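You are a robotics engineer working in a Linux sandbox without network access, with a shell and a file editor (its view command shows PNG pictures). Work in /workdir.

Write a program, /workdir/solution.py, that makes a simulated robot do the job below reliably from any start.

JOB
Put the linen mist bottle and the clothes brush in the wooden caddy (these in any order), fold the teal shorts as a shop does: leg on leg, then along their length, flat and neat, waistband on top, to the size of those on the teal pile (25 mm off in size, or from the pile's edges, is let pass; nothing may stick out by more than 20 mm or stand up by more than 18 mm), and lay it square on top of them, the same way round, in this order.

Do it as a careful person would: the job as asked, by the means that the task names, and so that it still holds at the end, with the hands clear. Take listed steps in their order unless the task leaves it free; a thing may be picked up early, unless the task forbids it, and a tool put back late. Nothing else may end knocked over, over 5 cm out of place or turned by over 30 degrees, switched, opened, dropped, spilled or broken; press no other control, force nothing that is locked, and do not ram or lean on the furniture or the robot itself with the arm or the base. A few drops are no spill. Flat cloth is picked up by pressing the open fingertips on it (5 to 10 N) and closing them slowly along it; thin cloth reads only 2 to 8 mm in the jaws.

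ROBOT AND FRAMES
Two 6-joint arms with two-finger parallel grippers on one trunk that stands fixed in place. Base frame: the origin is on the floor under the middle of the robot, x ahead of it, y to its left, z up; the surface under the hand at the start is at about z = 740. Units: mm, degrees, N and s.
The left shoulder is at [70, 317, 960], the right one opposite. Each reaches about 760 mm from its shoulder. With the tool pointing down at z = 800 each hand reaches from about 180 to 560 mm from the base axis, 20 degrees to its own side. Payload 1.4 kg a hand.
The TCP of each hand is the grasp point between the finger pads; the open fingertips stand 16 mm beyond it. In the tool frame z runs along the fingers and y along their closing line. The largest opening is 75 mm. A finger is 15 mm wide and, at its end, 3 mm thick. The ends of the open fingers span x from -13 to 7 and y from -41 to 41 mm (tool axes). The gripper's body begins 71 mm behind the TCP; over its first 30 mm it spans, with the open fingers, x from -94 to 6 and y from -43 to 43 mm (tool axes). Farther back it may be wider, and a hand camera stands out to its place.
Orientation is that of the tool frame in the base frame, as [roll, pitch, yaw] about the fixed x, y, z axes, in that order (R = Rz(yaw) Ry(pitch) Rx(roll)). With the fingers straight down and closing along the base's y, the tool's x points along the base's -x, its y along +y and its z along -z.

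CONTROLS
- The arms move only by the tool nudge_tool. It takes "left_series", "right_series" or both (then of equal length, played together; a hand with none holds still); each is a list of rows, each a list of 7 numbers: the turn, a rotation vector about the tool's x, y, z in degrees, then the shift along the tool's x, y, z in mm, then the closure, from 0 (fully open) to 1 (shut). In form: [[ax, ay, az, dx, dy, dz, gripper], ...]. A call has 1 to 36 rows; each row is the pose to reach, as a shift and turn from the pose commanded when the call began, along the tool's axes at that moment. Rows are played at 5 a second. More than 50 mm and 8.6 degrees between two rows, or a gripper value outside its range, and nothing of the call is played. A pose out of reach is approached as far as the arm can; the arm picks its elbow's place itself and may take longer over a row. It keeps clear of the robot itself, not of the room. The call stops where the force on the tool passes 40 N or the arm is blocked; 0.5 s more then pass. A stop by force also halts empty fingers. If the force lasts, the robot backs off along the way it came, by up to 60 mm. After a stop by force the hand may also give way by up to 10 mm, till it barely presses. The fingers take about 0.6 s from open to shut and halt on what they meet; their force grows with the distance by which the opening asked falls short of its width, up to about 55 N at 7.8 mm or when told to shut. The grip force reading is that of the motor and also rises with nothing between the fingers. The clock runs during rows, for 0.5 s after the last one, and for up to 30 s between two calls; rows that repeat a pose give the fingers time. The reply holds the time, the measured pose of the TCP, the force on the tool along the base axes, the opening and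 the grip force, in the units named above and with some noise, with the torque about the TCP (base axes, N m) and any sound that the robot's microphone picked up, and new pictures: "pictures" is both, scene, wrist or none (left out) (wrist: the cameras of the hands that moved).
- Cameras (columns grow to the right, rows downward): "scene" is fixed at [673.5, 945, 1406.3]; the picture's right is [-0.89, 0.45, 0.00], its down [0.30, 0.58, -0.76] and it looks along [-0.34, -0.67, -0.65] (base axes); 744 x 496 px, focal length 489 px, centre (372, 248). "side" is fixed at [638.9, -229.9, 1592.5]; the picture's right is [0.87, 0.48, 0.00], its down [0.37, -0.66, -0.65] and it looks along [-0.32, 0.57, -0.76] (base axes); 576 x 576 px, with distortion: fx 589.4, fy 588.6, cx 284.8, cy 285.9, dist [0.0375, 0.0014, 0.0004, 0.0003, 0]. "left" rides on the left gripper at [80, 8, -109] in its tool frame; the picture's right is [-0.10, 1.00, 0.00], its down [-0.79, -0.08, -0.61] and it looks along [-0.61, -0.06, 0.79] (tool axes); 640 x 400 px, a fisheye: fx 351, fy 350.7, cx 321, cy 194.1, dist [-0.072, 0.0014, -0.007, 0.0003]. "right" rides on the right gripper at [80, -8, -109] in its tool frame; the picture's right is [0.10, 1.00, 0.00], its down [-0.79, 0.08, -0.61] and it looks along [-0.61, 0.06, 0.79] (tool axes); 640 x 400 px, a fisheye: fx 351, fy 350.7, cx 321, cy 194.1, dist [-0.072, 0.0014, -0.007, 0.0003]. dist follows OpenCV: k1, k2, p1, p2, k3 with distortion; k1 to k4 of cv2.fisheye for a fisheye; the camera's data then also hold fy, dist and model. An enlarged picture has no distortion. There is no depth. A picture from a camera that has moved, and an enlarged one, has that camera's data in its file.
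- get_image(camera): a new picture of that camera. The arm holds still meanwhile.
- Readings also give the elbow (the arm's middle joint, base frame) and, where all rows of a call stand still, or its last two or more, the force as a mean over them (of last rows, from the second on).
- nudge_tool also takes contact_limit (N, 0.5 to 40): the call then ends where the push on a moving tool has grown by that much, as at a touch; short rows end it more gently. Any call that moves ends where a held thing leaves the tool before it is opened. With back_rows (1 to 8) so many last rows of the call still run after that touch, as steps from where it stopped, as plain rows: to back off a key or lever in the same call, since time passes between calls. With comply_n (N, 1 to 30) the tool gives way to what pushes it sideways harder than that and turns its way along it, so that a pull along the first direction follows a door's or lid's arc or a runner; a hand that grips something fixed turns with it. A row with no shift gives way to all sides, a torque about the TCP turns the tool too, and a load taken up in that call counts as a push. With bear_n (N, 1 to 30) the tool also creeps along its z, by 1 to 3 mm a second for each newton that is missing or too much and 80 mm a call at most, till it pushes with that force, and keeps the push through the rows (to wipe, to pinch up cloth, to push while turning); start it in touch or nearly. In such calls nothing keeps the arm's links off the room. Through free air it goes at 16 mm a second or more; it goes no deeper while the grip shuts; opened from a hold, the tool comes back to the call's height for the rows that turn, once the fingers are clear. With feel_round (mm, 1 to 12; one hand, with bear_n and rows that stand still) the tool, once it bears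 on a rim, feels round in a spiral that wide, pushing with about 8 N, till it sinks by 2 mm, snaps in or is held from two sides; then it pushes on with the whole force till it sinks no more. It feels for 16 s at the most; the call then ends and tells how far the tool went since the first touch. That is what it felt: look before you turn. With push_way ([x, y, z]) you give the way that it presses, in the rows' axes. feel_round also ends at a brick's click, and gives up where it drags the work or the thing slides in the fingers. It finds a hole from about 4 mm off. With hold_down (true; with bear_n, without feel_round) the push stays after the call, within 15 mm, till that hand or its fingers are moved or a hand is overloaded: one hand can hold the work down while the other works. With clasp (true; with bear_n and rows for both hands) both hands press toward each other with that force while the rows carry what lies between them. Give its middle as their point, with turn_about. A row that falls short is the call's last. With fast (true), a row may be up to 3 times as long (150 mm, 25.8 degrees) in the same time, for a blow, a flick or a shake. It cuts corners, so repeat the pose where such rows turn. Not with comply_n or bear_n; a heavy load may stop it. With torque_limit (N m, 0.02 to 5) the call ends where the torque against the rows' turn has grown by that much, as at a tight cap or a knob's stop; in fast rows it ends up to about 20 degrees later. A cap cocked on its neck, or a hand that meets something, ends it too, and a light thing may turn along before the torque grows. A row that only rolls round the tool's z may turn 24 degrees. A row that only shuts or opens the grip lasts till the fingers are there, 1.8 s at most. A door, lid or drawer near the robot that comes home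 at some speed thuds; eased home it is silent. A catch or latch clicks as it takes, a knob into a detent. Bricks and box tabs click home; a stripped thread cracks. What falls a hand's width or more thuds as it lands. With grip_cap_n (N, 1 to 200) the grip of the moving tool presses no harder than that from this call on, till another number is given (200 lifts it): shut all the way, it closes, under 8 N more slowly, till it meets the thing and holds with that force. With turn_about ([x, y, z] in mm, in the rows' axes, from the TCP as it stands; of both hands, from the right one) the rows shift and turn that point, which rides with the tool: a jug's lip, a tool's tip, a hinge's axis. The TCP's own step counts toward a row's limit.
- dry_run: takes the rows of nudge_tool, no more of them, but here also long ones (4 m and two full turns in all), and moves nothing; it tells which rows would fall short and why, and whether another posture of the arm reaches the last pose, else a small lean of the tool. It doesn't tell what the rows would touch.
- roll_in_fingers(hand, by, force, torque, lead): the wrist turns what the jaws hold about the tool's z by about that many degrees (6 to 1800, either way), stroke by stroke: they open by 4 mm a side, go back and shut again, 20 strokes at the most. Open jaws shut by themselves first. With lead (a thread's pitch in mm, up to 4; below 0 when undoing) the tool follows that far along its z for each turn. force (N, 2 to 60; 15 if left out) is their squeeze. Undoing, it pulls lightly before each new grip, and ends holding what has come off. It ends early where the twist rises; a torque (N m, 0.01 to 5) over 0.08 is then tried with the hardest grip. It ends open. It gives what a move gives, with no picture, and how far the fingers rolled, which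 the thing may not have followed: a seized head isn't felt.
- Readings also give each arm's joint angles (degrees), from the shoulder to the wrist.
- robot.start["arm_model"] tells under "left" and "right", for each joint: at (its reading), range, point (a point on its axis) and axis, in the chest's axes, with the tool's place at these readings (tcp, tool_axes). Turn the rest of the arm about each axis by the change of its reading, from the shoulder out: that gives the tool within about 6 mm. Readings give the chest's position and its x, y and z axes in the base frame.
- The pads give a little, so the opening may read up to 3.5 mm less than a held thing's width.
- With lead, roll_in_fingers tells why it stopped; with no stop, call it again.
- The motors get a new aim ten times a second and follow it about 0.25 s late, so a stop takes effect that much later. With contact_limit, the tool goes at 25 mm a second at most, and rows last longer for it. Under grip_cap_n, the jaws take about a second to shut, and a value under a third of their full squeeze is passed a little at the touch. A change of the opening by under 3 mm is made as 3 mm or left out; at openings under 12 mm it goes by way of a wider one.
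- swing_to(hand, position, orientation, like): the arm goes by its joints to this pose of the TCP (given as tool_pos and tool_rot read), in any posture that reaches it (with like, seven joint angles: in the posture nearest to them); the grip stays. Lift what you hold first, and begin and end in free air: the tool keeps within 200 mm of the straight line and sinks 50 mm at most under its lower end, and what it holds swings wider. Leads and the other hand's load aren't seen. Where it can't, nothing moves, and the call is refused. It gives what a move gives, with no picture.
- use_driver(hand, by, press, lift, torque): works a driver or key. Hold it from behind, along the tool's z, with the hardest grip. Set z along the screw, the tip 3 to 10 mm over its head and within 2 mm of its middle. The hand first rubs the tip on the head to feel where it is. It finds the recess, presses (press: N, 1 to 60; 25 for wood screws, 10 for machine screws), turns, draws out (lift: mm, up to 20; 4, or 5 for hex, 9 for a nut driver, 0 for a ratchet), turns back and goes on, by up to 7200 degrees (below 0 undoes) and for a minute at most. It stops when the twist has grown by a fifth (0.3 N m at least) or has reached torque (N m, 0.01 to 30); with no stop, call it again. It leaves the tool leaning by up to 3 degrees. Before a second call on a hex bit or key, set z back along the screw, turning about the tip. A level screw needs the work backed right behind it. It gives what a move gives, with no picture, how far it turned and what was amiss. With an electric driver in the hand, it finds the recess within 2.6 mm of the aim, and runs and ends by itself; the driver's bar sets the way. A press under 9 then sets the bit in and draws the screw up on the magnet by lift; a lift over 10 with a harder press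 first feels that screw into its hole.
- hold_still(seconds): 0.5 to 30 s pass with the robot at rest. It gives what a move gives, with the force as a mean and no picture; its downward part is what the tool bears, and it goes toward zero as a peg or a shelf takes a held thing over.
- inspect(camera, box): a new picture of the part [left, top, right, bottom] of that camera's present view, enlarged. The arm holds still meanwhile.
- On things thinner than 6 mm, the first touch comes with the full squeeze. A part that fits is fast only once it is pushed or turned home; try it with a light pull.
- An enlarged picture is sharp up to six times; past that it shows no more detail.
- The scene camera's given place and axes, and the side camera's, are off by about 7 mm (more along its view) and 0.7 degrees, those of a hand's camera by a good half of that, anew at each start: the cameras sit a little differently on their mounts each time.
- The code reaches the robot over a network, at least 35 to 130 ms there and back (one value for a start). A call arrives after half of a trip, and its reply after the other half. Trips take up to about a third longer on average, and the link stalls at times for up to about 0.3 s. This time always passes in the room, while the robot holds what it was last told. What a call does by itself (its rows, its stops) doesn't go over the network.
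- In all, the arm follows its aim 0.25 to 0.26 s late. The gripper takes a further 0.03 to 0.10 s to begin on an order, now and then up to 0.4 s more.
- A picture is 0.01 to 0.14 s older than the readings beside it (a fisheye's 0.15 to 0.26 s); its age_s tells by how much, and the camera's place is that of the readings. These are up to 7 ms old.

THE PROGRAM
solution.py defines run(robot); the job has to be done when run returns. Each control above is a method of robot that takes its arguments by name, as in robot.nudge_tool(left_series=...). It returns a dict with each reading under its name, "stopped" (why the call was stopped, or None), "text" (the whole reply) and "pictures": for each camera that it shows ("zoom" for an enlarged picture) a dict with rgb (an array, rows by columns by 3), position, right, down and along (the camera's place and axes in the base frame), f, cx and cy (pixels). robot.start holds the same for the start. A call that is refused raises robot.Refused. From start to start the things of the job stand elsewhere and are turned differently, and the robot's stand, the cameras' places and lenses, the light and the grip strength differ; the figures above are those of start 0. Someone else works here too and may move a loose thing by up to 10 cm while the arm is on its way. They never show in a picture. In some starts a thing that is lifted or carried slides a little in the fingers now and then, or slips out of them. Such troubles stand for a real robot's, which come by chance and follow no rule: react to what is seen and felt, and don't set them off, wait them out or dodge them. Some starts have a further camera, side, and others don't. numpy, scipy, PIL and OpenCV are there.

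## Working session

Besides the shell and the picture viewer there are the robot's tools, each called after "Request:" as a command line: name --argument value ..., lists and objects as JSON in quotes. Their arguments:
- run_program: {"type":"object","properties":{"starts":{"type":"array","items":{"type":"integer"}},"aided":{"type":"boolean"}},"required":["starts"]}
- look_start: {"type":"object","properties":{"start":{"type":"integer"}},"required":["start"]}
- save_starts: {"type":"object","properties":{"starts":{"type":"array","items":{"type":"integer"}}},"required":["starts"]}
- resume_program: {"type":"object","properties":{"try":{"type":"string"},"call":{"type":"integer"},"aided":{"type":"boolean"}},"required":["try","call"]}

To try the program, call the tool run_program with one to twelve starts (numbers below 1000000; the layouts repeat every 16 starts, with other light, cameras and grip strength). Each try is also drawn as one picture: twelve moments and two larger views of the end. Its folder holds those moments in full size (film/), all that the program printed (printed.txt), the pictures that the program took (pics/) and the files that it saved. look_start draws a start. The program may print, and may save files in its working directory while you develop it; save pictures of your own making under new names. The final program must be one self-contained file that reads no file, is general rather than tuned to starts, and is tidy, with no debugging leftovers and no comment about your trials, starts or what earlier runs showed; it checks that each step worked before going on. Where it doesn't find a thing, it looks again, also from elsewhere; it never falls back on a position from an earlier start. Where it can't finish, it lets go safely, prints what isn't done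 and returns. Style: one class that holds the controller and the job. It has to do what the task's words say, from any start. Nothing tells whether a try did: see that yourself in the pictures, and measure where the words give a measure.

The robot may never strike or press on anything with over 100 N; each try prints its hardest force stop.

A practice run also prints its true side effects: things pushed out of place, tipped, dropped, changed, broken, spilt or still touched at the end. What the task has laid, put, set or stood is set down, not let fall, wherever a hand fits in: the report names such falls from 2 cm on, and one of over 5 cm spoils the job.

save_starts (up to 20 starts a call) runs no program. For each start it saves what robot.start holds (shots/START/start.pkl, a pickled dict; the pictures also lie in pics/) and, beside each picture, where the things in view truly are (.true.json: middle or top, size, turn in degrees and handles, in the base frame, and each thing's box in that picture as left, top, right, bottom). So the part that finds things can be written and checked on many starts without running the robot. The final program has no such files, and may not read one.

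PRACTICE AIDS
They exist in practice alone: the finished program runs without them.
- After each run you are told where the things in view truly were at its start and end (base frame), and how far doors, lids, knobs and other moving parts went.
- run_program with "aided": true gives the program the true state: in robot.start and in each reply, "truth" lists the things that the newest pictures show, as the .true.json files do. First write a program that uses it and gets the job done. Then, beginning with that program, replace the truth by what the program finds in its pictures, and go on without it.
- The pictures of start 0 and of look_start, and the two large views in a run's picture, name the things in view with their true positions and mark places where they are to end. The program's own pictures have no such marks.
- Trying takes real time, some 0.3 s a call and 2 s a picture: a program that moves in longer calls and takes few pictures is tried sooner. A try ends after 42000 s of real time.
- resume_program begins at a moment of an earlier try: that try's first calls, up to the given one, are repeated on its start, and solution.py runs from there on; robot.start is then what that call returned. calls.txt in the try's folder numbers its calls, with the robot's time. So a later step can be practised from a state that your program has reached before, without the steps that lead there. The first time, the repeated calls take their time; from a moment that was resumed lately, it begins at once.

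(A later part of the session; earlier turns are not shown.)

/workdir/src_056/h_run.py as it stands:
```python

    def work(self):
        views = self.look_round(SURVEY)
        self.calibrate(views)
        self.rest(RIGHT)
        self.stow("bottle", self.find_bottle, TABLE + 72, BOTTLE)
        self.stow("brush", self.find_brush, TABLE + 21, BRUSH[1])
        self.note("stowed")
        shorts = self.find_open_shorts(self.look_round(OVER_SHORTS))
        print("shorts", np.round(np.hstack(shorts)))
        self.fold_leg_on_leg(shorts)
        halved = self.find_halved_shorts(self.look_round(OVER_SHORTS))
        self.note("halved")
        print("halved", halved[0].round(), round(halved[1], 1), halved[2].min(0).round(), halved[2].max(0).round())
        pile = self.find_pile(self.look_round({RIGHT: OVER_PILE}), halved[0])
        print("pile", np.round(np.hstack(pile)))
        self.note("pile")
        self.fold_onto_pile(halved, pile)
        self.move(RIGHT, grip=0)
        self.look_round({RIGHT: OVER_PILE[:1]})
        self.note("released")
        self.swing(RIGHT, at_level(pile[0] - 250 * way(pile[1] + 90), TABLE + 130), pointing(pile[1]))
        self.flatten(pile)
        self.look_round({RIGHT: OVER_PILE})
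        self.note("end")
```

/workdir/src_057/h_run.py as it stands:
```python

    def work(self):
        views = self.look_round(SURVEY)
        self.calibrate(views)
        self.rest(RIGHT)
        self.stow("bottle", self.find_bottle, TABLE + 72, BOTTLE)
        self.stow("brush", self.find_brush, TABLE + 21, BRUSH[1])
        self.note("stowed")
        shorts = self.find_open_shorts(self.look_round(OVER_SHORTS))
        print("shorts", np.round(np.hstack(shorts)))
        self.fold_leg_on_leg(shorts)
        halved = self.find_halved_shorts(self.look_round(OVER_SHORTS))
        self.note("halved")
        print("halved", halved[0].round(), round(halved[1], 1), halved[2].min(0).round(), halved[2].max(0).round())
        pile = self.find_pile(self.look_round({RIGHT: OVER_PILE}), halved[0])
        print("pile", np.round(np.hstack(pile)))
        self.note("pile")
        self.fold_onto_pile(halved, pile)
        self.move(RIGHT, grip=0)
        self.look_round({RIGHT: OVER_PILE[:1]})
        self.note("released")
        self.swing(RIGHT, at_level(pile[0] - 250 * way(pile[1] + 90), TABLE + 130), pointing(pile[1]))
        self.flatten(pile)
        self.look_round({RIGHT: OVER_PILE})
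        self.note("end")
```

View /workdir/dev/m2.png

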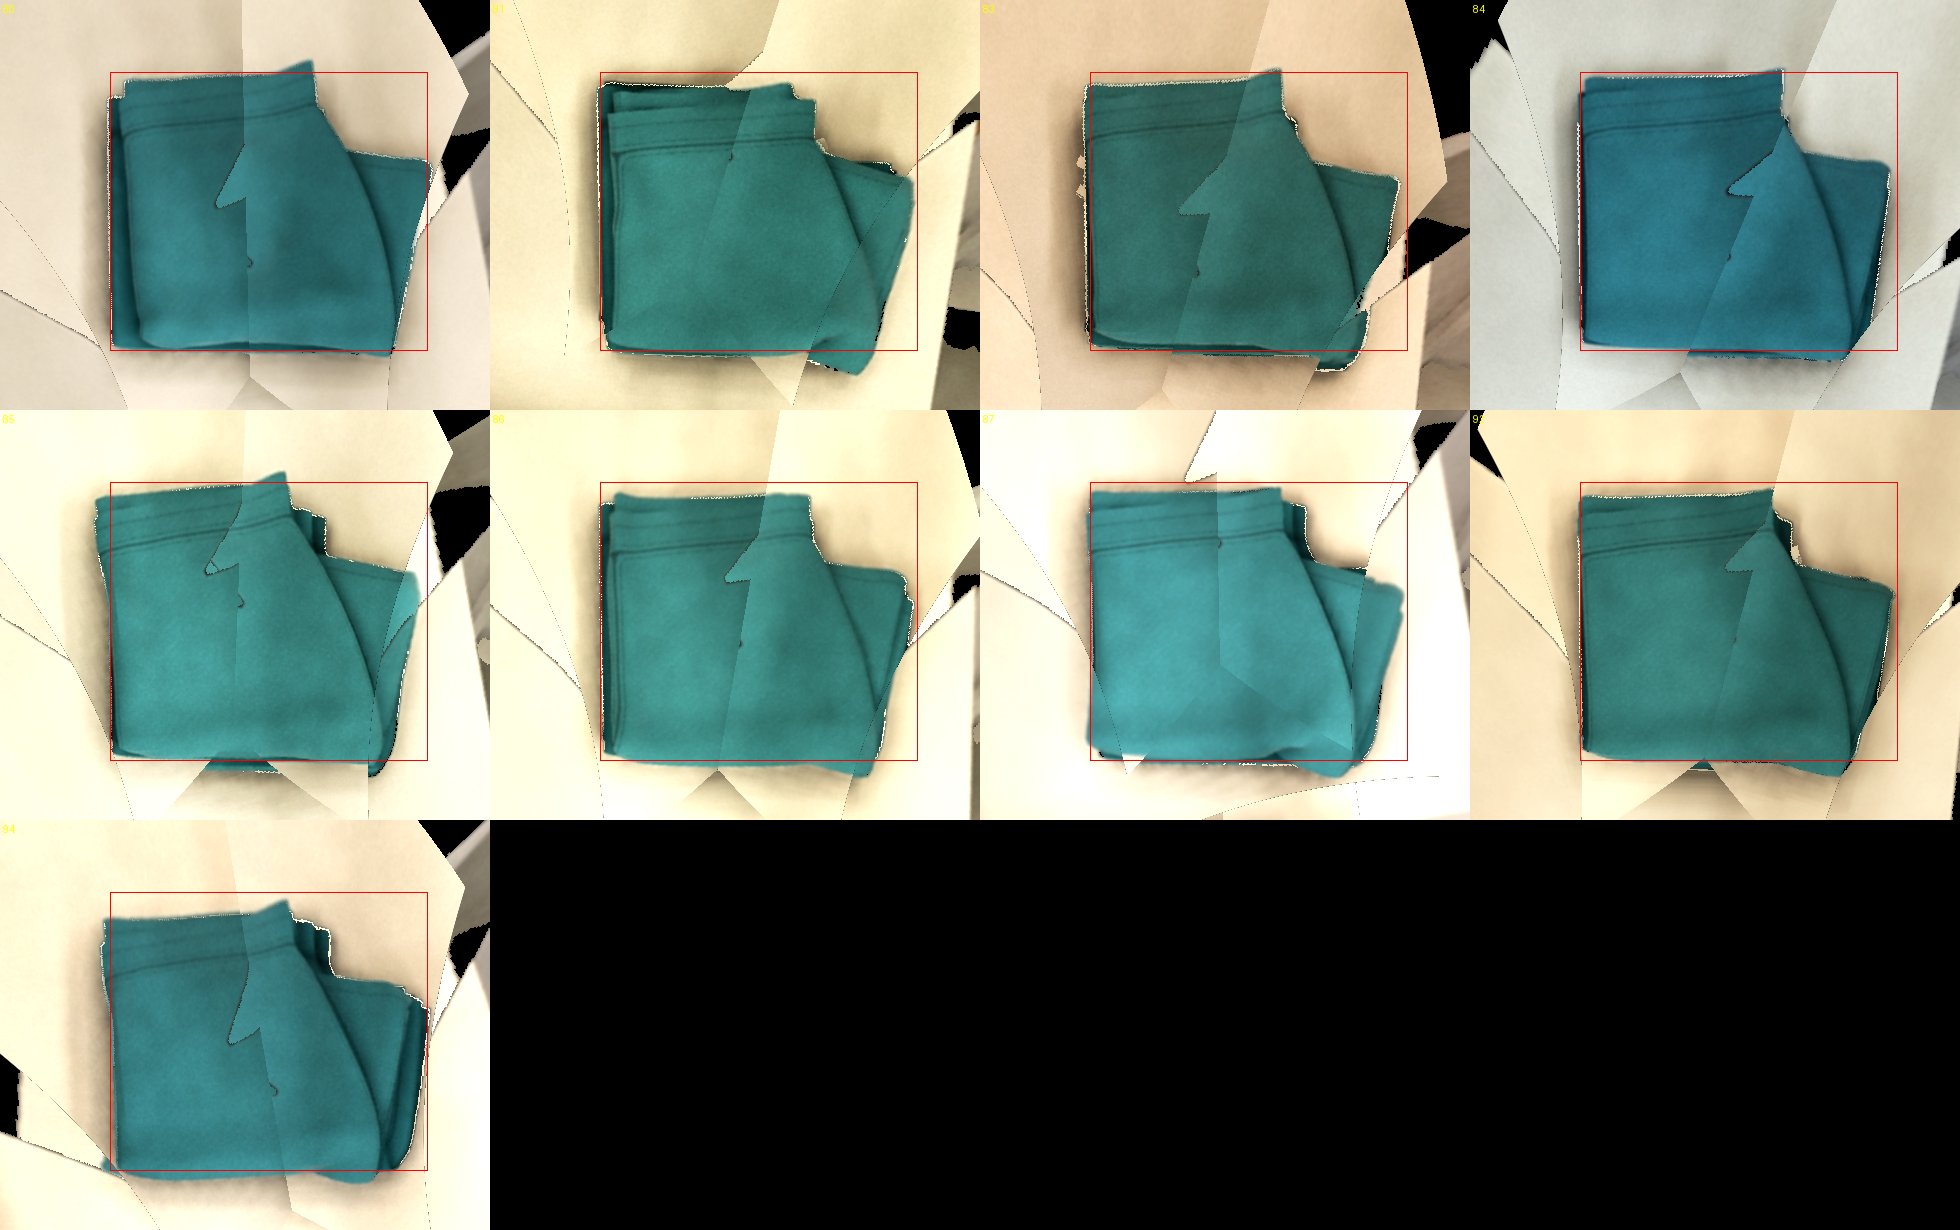

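```bash
cd /workdir && wc -l src/*.py && cat src/a_head.py && cat src/g_fold.py
```

```text
  116 src/a_head.py
   92 src/b_arm.py
  100 src/c_move.py
  177 src/d_see.py
  126 src/e_find.py
  155 src/f_things.py
  187 src/g_fold.py
   53 src/h_run.py
 1006 total
"""Put the bottle and the brush in the caddy, fold the teal shorts and lay them on the teal pile.

Units are mm, degrees and N, in the base frame. A hand's pose is the place of its fingertips
and its tool axes, corrected by a calibration that the program makes from its own pictures.
"""
import itertools

import cv2
import numpy as np
from scipy import ndimage
from scipy.spatial import cKDTree
from scipy.spatial.transform import Rotation

LEFT, RIGHT = HANDS = ("left", "right")
UP = np.array([0.0, 0.0, 1.0])
TABLE = 740.0
CLOTH = TABLE + 4       # height of the edge of cloth that lies flat
TIP = 16.0              # from the grasp point to the fingertips
OPENING = 75.0
JOINTS = [0, 1, 3, 4, 5, 6]
CELL = 2.0              # the table top is mapped in cells of this size
GRID = np.moveaxis(np.mgrid[180:840:CELL, -700:700:CELL], 0, -1)

BOTTLE, SHOULDER = 40.0, 78.0       # the bottle's diameter and the height of its shoulder
BRUSH = (90.0, 36.0, 28.0)
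CADDY = (150.0, 130.0, 35.0)
CADDY_WALL = 8.0
FOLDED = (278.0, 317.0)             # length and width of folded shorts
SHORT, BELOW, SKEW, END, FINAL, ARC = 55, 23, 20, (30, 15), -3, 18
# Where folded shorts bulge: this far from the cross fold, and this far from the centre fold.
CREASES = ([(16, across) for across in range(265, 0, -40)] + [(52, across) for across in range(25, 260, 44)]
           + [(85, 253), (118, 245), (150, 233), (185, 215), (220, 195), (255, 187)]
           + [(along, 20) for along in range(250, 60, -40)])

# An arm's calibration: six joint offsets, the sag of shoulder, elbow and wrist per N m of
# weight, the turn and shift of the hand camera on its mount, and a shift of the whole arm.
USUAL = np.r_[np.zeros(6), 0.07, 0.0, 1.0, np.zeros(9)]
SPREAD = np.r_[0.7, 0.8, 1.4, 2.5, 1.8, 3.0, 0.05, 0.1, 0.3, [0.3] * 3, [4.0] * 3, [20.0] * 3]

# Where the hands look from: fingertips, yaw and forward swing.
REST = {LEFT: ((260, 470, 1000), 10, 0), RIGHT: ((290, -380, 1000), 0, 0)}
WATCH = ((390, 120, 980), 65, 38)       # from here the right hand keeps the caddy in sight
SURVEY = {LEFT: [REST[LEFT], ((270, 230, 980), 0, 0), ((400, 230, 1000), 0, 15), ((420, 290, 960), -90, 0),
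                 ((360, 20, 930), 60, 0), ((470, 120, 860), -60, 0)],
          RIGHT: [((420, -170, 960), 90, 0), ((370, -80, 1000), 10, 15), ((270, -30, 980), 0, 0),
                  ((450, 0, 860), -30, 0), ((330, 80, 900), 70, 0), WATCH]}
OVER_SHORTS = {LEFT: SURVEY[LEFT][1:3], RIGHT: SURVEY[RIGHT][:3]}
OVER_PILE = {RIGHT: [REST[RIGHT], ((450, -280, 960), -80, 0), ((400, -450, 960), 70, 0)]}
ALL_OVER = {LEFT: SURVEY[LEFT], RIGHT: SURVEY[RIGHT] + OVER_PILE[RIGHT] + [((330, -600, 1000), -20, 10)]}
OVER_THINGS = [REST[LEFT], ((400, 480, 960), 100, 0), ((380, 400, 980), 30, 0), ((270, 330, 1000), 30, 0),
               ((330, 600, 980), -40, 0)]


def way(azimuth):
    """The level unit vector at an azimuth."""
    return np.array([np.cos(np.radians(azimuth)), np.sin(np.radians(azimuth)), 0.0])


def azimuth(vector):
    return np.degrees(np.arctan2(vector[1], vector[0]))


def turn(vector):
    """The rotation matrix of a rotation vector."""
    return cv2.Rodrigues(np.radians(np.asarray(vector, float)))[0]


def turn_vector(matrix):
    return Rotation.from_matrix(matrix).as_rotvec(degrees=True)


def pointing(yaw=0.0, ahead=0.0, aside=0.0):
    """Tool axes with the fingers down and the camera looking along yaw; the fingers then lean
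    to their left by aside and are swung forward by ahead."""
    return turn(yaw * UP) @ turn([0, -ahead, 0]) @ turn([aside, 0, 0]) @ np.diag([-1.0, 1.0, -1.0])


def at_level(points, z):
    """The points, or the point, at the height z."""
    flat = np.asarray(points, float)[..., :2]
    return np.concatenate([flat, np.full_like(flat[..., :1], z)], -1)


def between(stations, step):
    """The stations after the first, each {hand: (tip, tool, grip)}, with as many more on the
    straight lines between them as keep every move within step and the turn that a row allows."""
    rows = []
    for last, new in zip(stations, stations[1:]):
        moves = {hand: (tip - last[hand][0], turn_vector(last[hand][1].T @ tool), grip - last[hand][2])
                 for hand, (tip, tool, grip) in new.items()}
        count = max(int(max(np.linalg.norm(shift) / step, np.linalg.norm(spin) / 8)) + 1
                    for shift, spin, _ in moves.values())
        rows += [{hand: (last[hand][0] + share * shift, last[hand][1] @ turn(share * spin),
                         last[hand][2] + share * closing) for hand, (shift, spin, closing) in moves.items()}
                 for share in np.arange(1, count + 1) / count]
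    return rows


def nearest_heading(heading, to, period):
    """Of the headings that differ from one by whole periods, the one nearest to another."""
    return to + (heading - to + period / 2) % period - period / 2


def largest(mask):
    """The largest connected part of a mask; all of it, if there is none."""
    labels = ndimage.label(mask)[0]
    return labels == np.bincount(labels.ravel(), labels.ravel() > 0).argmax()


def slopes_of(function, values):
    """A function's result and its slopes by each of the values."""
    result = function(values)
    return result, np.stack([(function(values + step) - result) / 0.05
                             for step in 0.05 * np.eye(len(values))], -1)



    # ---- the shorts ----

    def search(self, name, find, lookouts):
        """Find something from its lookouts, or else from further ones. Returns it and the views."""
        for places in (lookouts, ALL_OVER):
            views = self.look_round(places)
            found = find(views)
            if found:
                return found, views
        raise RuntimeError(f"no {name} found")

    def carry(self, stations, **options):
        """Follow stations with cloth in the fingers; check that they got there and still hold it."""
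        for _ in range(3):
            done = self.follow(stations, **options)
            if min(self.gap(hand) for hand in stations[-1]) < 1.5:
                raise RuntimeError("the shorts slipped from the fingers")
            off = [max(np.linalg.norm(self.goal[hand][0] - tip) for hand, (tip, _, _) in station.items())
                   for station in stations]
            if done or off[-1] < 25:
                return
            stations = stations[min(np.argmin(off) + 1, len(stations) - 1):]
        raise RuntimeError("the hands are blocked")

    def take_cloth(self, hand, start, grip, force, least):
        """Pinch cloth from this place above it, and again harder till the jaws hold that much."""
        for more in (0, 2, 4, 6):
            self.move(hand, start, grip=grip)
            self.pinch(hand, force + more)
            # Cloth reads the thinner the harder it is squeezed.
            if self.gap(hand) + 0.035 * self.reading[hand + "_gripper_force"] > least:
                return
            self.move(hand, grip=grip)
        raise RuntimeError("the shorts could not be pinched")

    def reach_for_shorts(self):
        """Find the open shorts and bring the left hand over their crotch. Returns them if a last
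        look on the way shows them still there."""
        for _ in range(3):
            shorts, views = self.search("open shorts", self.find_open_shorts, OVER_SHORTS)
            heading, _, crotch, _ = shorts
            self.rest(RIGHT)
            close = self.look(LEFT, at_level(crotch - 40 * way(heading), TABLE + 130), heading, 0)
            if not self.cloth_moved(views, close, crotch):
                self.move(LEFT, at_level(crotch + 20 * way(heading), TABLE + 75))
                return shorts
        raise RuntimeError("the shorts do not lie still")

    def take_centre_line(self, shorts):
        """Get the left hand on the middle of the waistband and the right one on both inner seams."""
        heading, hem, crotch, waist = shorts
        ahead, left = way(heading), way(heading + 90)
        seam, slanted, reaching = hem + 77 * ahead, pointing(heading - 10, 0, 38), pointing(heading, 42)
        self.swing(RIGHT, at_level(seam - 62 * left, TABLE + 106), slanted)

        # Lifting the crotch stands the inner edges of both legs face to face.
        self.take_cloth(LEFT, at_level(crotch + 20 * ahead, TABLE + 16), 0.42, 8, 4)
        self.carry([{LEFT: (at_level(crotch + 50 * ahead, TABLE + 83), pointing(heading, -6), 1)}], speed=100)
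        self.catch_up()
        for aside, height in ((-3, 26), (3, 18), (-12, 14)):
            self.follow([{RIGHT: (at_level(seam - 24 * left, TABLE + 76), slanted, 0.15)},
                         {RIGHT: (at_level(seam + aside * left, TABLE + height), slanted, 0.15)}], speed=150)
            self.move(RIGHT, grip=1)
            if self.gap(RIGHT) > 2.4:
                break
            self.move(RIGHT, grip=0.15)
        else:
            raise RuntimeError("the inner seams could not be gripped")

        self.move(LEFT, at_level(crotch + 45 * ahead, TABLE + 42), pointing(heading, -6, -10), speed=150)
        self.move(LEFT, grip=0.6)
        self.follow([{LEFT: (at_level(crotch + 60 * ahead + 8 * left, TABLE + 85), pointing(heading, -6, -18), 0.6)},
                     {LEFT: (at_level(crotch + 130 * ahead + 15 * left, TABLE + 115), pointing(heading, 0, -15), 0.25)},
                     {LEFT: (at_level(waist - 62 * ahead, TABLE + 98), reaching, 0.25)}], speed=170)
        self.take_cloth(LEFT, at_level(waist - 22 * ahead, TABLE + 23), 0.25, 8, 4.5)

    def fold_leg_on_leg(self):
        """Take the shorts by their centre line, let both legs hang together and lay them down."""
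        shorts = heading, hem, _, waist = self.reach_for_shorts()
        self.take_centre_line(shorts)
        span = np.linalg.norm(waist - hem) - 58

        def held(tip, yaw, roll=30, slack=0, slant=0, droop=-4):
            level = np.sqrt((span - slack) ** 2 - droop ** 2)
            return {RIGHT: (tip, pointing(yaw, 0, slant), 1),
                    LEFT: (tip + level * way(yaw) - droop * UP, turn(-roll * way(yaw)) @ pointing(yaw, 42), 1)}

        self.carry([held(at_level(hem + 62 * way(heading), TABLE + 59), heading, 10, 7, 32)], speed=150)
        self.catch_up()

        # A brisk, nearly level start makes the hanging ends trail as they touch the table.
        stroke = [held(np.array([270 + y / 10, y, TABLE + z]), yaw, slant=slant, droop=droop)
                  for y, z, yaw, slant, droop in ((-170, 315, 18, 0, 65), (-170, 280, 18, 0, 77), (-60, 255, 18, 0, 77),
                                                  (50, 220, 18, 7, 75), (130, 135, 15.5, 14, 38),
                                                  (190, 65, 13, 14, 13), (235, 16, 11, 12, -4))]
        self.carry([held(np.array([262, 20, TABLE + 174]), 12, 30, 0, 12), stroke[0]])
        self.reading = self.robot.hold_still(seconds=1.5)
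        self.carry(stroke[1:2], speed=60)
        self.carry(stroke[2:], speed=700, fast=True)
        self.release(0.55, {LEFT: ([0, 25, 35], [0, 40, 70], [-10, 40, 140]),
                            RIGHT: ([0, 18, 25], [0, 5, 60], [-10, -50, 130])})

    def release(self, grip, ways, speed=200):
        """Open both hands this far, draw them off the cloth by these shifts and open them fully."""
        self.follow([{hand: (*self.goal[hand][:2], grip) for hand in HANDS}])
        self.follow([{hand: (self.goal[hand][0] + shift, self.goal[hand][1], grip) for hand, shift in zip(ways, shifts)}
                     for shifts in zip(*ways.values())], speed=speed)
        self.follow([{hand: (*self.goal[hand][:2], 0) for hand in HANDS}])

    def pleat(self, hand, spot, heading, swing, least):
        """Pinch the cloth up into a pleat that runs across the heading. Returns where it is held."""
        yaw = heading - 90
        while self.joints_for(hand, at_level(spot, TABLE), pointing(yaw, swing))[5] > self.arms[hand]["range"][5, 1] - 8:
            yaw += 2
        self.swing(hand, at_level(spot, TABLE + 80), pointing(yaw, swing))
        self.take_cloth(hand, at_level(spot, TABLE + 28), 0.01, 9, least)
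        return self.pose(hand)[0]

    def by_cross_fold(self, tip, yaw, height, rolls=(30, 30), swing=5):
        """Both hands on the cross fold of shorts that head along yaw, with the left one at tip."""
        tip = at_level(tip, TABLE + height)
        tools = [turn(-roll * way(yaw + 90)) @ pointing(yaw - 90, lean) for roll, lean in zip(rolls, (42, swing))]
        return {LEFT: (tip, tools[0], 1), RIGHT: (tip - self.span * way(yaw + 90), tools[1], 1)}

    def take_cross_fold(self, halved):
        """Take the shorts by both ends of the cross fold and lift them till the halves hang together."""
        corner, heading, cloth = halved
        ahead, left = way(heading), way(heading + 90)
        below = FOLDED[0] - BELOW
        width = np.percentile(cloth[np.abs(cloth[:, 0] - below) < 6, 1], 99)
        tip = self.pleat(LEFT, corner - below * ahead - 22 * left, heading, 40, 4)
        other = self.pleat(RIGHT, corner - (below + SKEW) * ahead - (width - 25) * left, heading, -25, 6.8)
        self.span = np.linalg.norm((tip - other)[:2]) + 18
        self.carry([self.by_cross_fold(tip, heading, 80, (0, 0), -20)], speed=150)
        self.catch_up()
        self.carry([self.by_cross_fold(tip + 70 * ahead - 60 * left, heading, 240, (15, 15), 0)])

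    def plan_stroke(self, end, heading):
        """How the left hand comes to its place on the pile, within the reach of both arms: the
        start and stop of its stroke, its yaw, and how far to the right of the place it stops."""
        def within(hand, point, reach):
            return np.linalg.norm((point - self.arms[hand]["points"][0])[:2]) < reach

        # Best are a long stroke, a long way to the left and a small turn.
        plans = itertools.product(range(200, 291, 10), range(0, SHORT + 1, 5), range(30, 64, 3))
        for stroke, short, slant in sorted(plans, key=lambda plan: plan[2] - plan[0] - plan[1]):
            yaw, stop = heading + slant, end + 10 * way(heading) - short * way(heading + 90)
            start = stop + stroke * way(yaw)
            if within(LEFT, stop, 748) and within(LEFT, start, 750) and within(RIGHT, start - self.span * way(yaw + 90), 780):
                return start, stop, yaw, short
        raise RuntimeError("the pile is out of reach")

    def lay_on_pile(self, pile):
        """Lay the hanging shorts down aslant over the pile's corner, waistband on top, and turn them square."""
        corner, heading = pile
        ahead, left = way(heading), way(heading + 90)
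        end = corner + END[0] * ahead - END[1] * left
        start, stop, yaw, short = self.plan_stroke(end, heading)
        roll = np.interp(stop[0], [290, 350], [5, 25])      # near the trunk the left hand stays upright
        self.carry([self.by_cross_fold(start, yaw, 265)])
        self.reading = self.robot.hold_still(seconds=1)
        self.carry([self.by_cross_fold(start + share * (stop - start), yaw, np.interp(share, [0, 0.45, 1], [265, 205, 50]),
                                       (np.interp(share, [0.5, 1], [30, roll]), 30))
                    for share in np.linspace(0, 1, 15)[1:]], speed=230)

        # The cloth trails in the turn. A shift to the left at its end, or else a turn too far, squares it.
        last = heading + FINAL - np.interp(short, [0, 55], [5, 1])
        self.carry([self.by_cross_fold(stop + np.interp(now - last, [0, ARC], [short, 0]) * left, now, 48, (roll, 30),
                                       np.interp(now - last, [0, 25], [-20, 5]))
                    for now in np.linspace(yaw, last, int((yaw - last) / 3.2) + 2)[1:]])
        self.carry([self.by_cross_fold(end, heading + FINAL, 48, (roll, 30), -20)], speed=100)
        self.release(0.7, {LEFT: (35 * UP - 15 * ahead + 30 * left, 110 * UP - 15 * ahead + 100 * left),
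                           RIGHT: (40 * UP - 28 * ahead, 110 * UP - 40 * ahead)}, speed=120)
        self.rest(LEFT)

    def flatten(self, pile):
        """Press the folds and seams of the shorts on the pile flat with the shut fingertips."""
        corner, heading = pile
        tool = pointing(heading)
        for along, across in CREASES:
            spot = corner + along * way(heading) - across * way(heading + 90)
            self.follow([{RIGHT: (at_level(tip, TABLE + height), tool, 1)}
                         for tip, height in ((self.goal[RIGHT][0], 95), (spot, 95), (spot, 55))])
            self.press(RIGHT, 12)
        self.move(RIGHT, at_level(spot, TABLE + 160))
        self.move(RIGHT, grip=0)
```

```bash
cd /workdir && cat src/h_run.py
```

```text
    # ---- the job ----

    def survey(self):
        for _ in range(2):
            self.calibration = {hand: USUAL.copy() for hand in HANDS}
            if self.calibrate(self.look_round(SURVEY)) < 1.6:
                return
        raise RuntimeError("the views of the hand cameras do not agree")

    def fill_caddy(self):
        self.survey()
        self.rest(RIGHT)
        self.stow("bottle", self.find_bottle, TABLE + 72, BOTTLE)
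        self.stow("brush", self.find_brush, TABLE + 21, BRUSH[1])

    def fold_and_stack(self):
        halved, _ = self.search("shorts lying leg on leg", self.find_halved_shorts, OVER_SHORTS)
        pile, _ = self.search("teal pile", lambda views: self.find_pile(views, halved[0]), OVER_PILE)
        self.take_cross_fold(halved)
        self.lay_on_pile(pile)
        self.flatten(pile)
        overhang, _ = self.search("teal pile", lambda views: self.find_overhang(views, pile), OVER_PILE)
        if max(overhang) > 20:
            raise RuntimeError(f"the shorts stick out by {max(overhang):.0f} mm")

    def let_all_go(self):
        """Lower what the hands hold, open them and raise them."""
        shut = [hand for hand in HANDS if self.goal[hand][2] == 1 and self.gap(hand) > 1.5]
        if LEFT in shut and self.gap(LEFT) > 20:
            self.lower(at_level(self.goal[LEFT][0], TABLE))
        elif shut:
            self.follow([{hand: (at_level(tip, min(tip[2], TABLE + 50)), tool, 1)
                          for hand, (tip, tool, _) in self.goal.items() if hand in shut}], speed=100)
        self.release(0.3, {hand: [UP * max(TABLE + 190 - self.goal[hand][0][2], 0)] for hand in HANDS})

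    def work(self):
        steps = {"the bottle and the brush put in the caddy": self.fill_caddy,
                 "the shorts folded leg on leg": self.fold_leg_on_leg,
                 "the shorts folded along their length and laid square on the pile": self.fold_and_stack}
        try:
            for name, step in list(steps.items()):
                step()
                del steps[name]
        except (RuntimeError, self.robot.Refused) as trouble:
            print(f"Stopped: {trouble}. Not done: {'; '.join(steps)}.")
            self.let_all_go()
        for hand in HANDS:
            self.rest(hand)


def run(robot):
    Job(robot).work()
```

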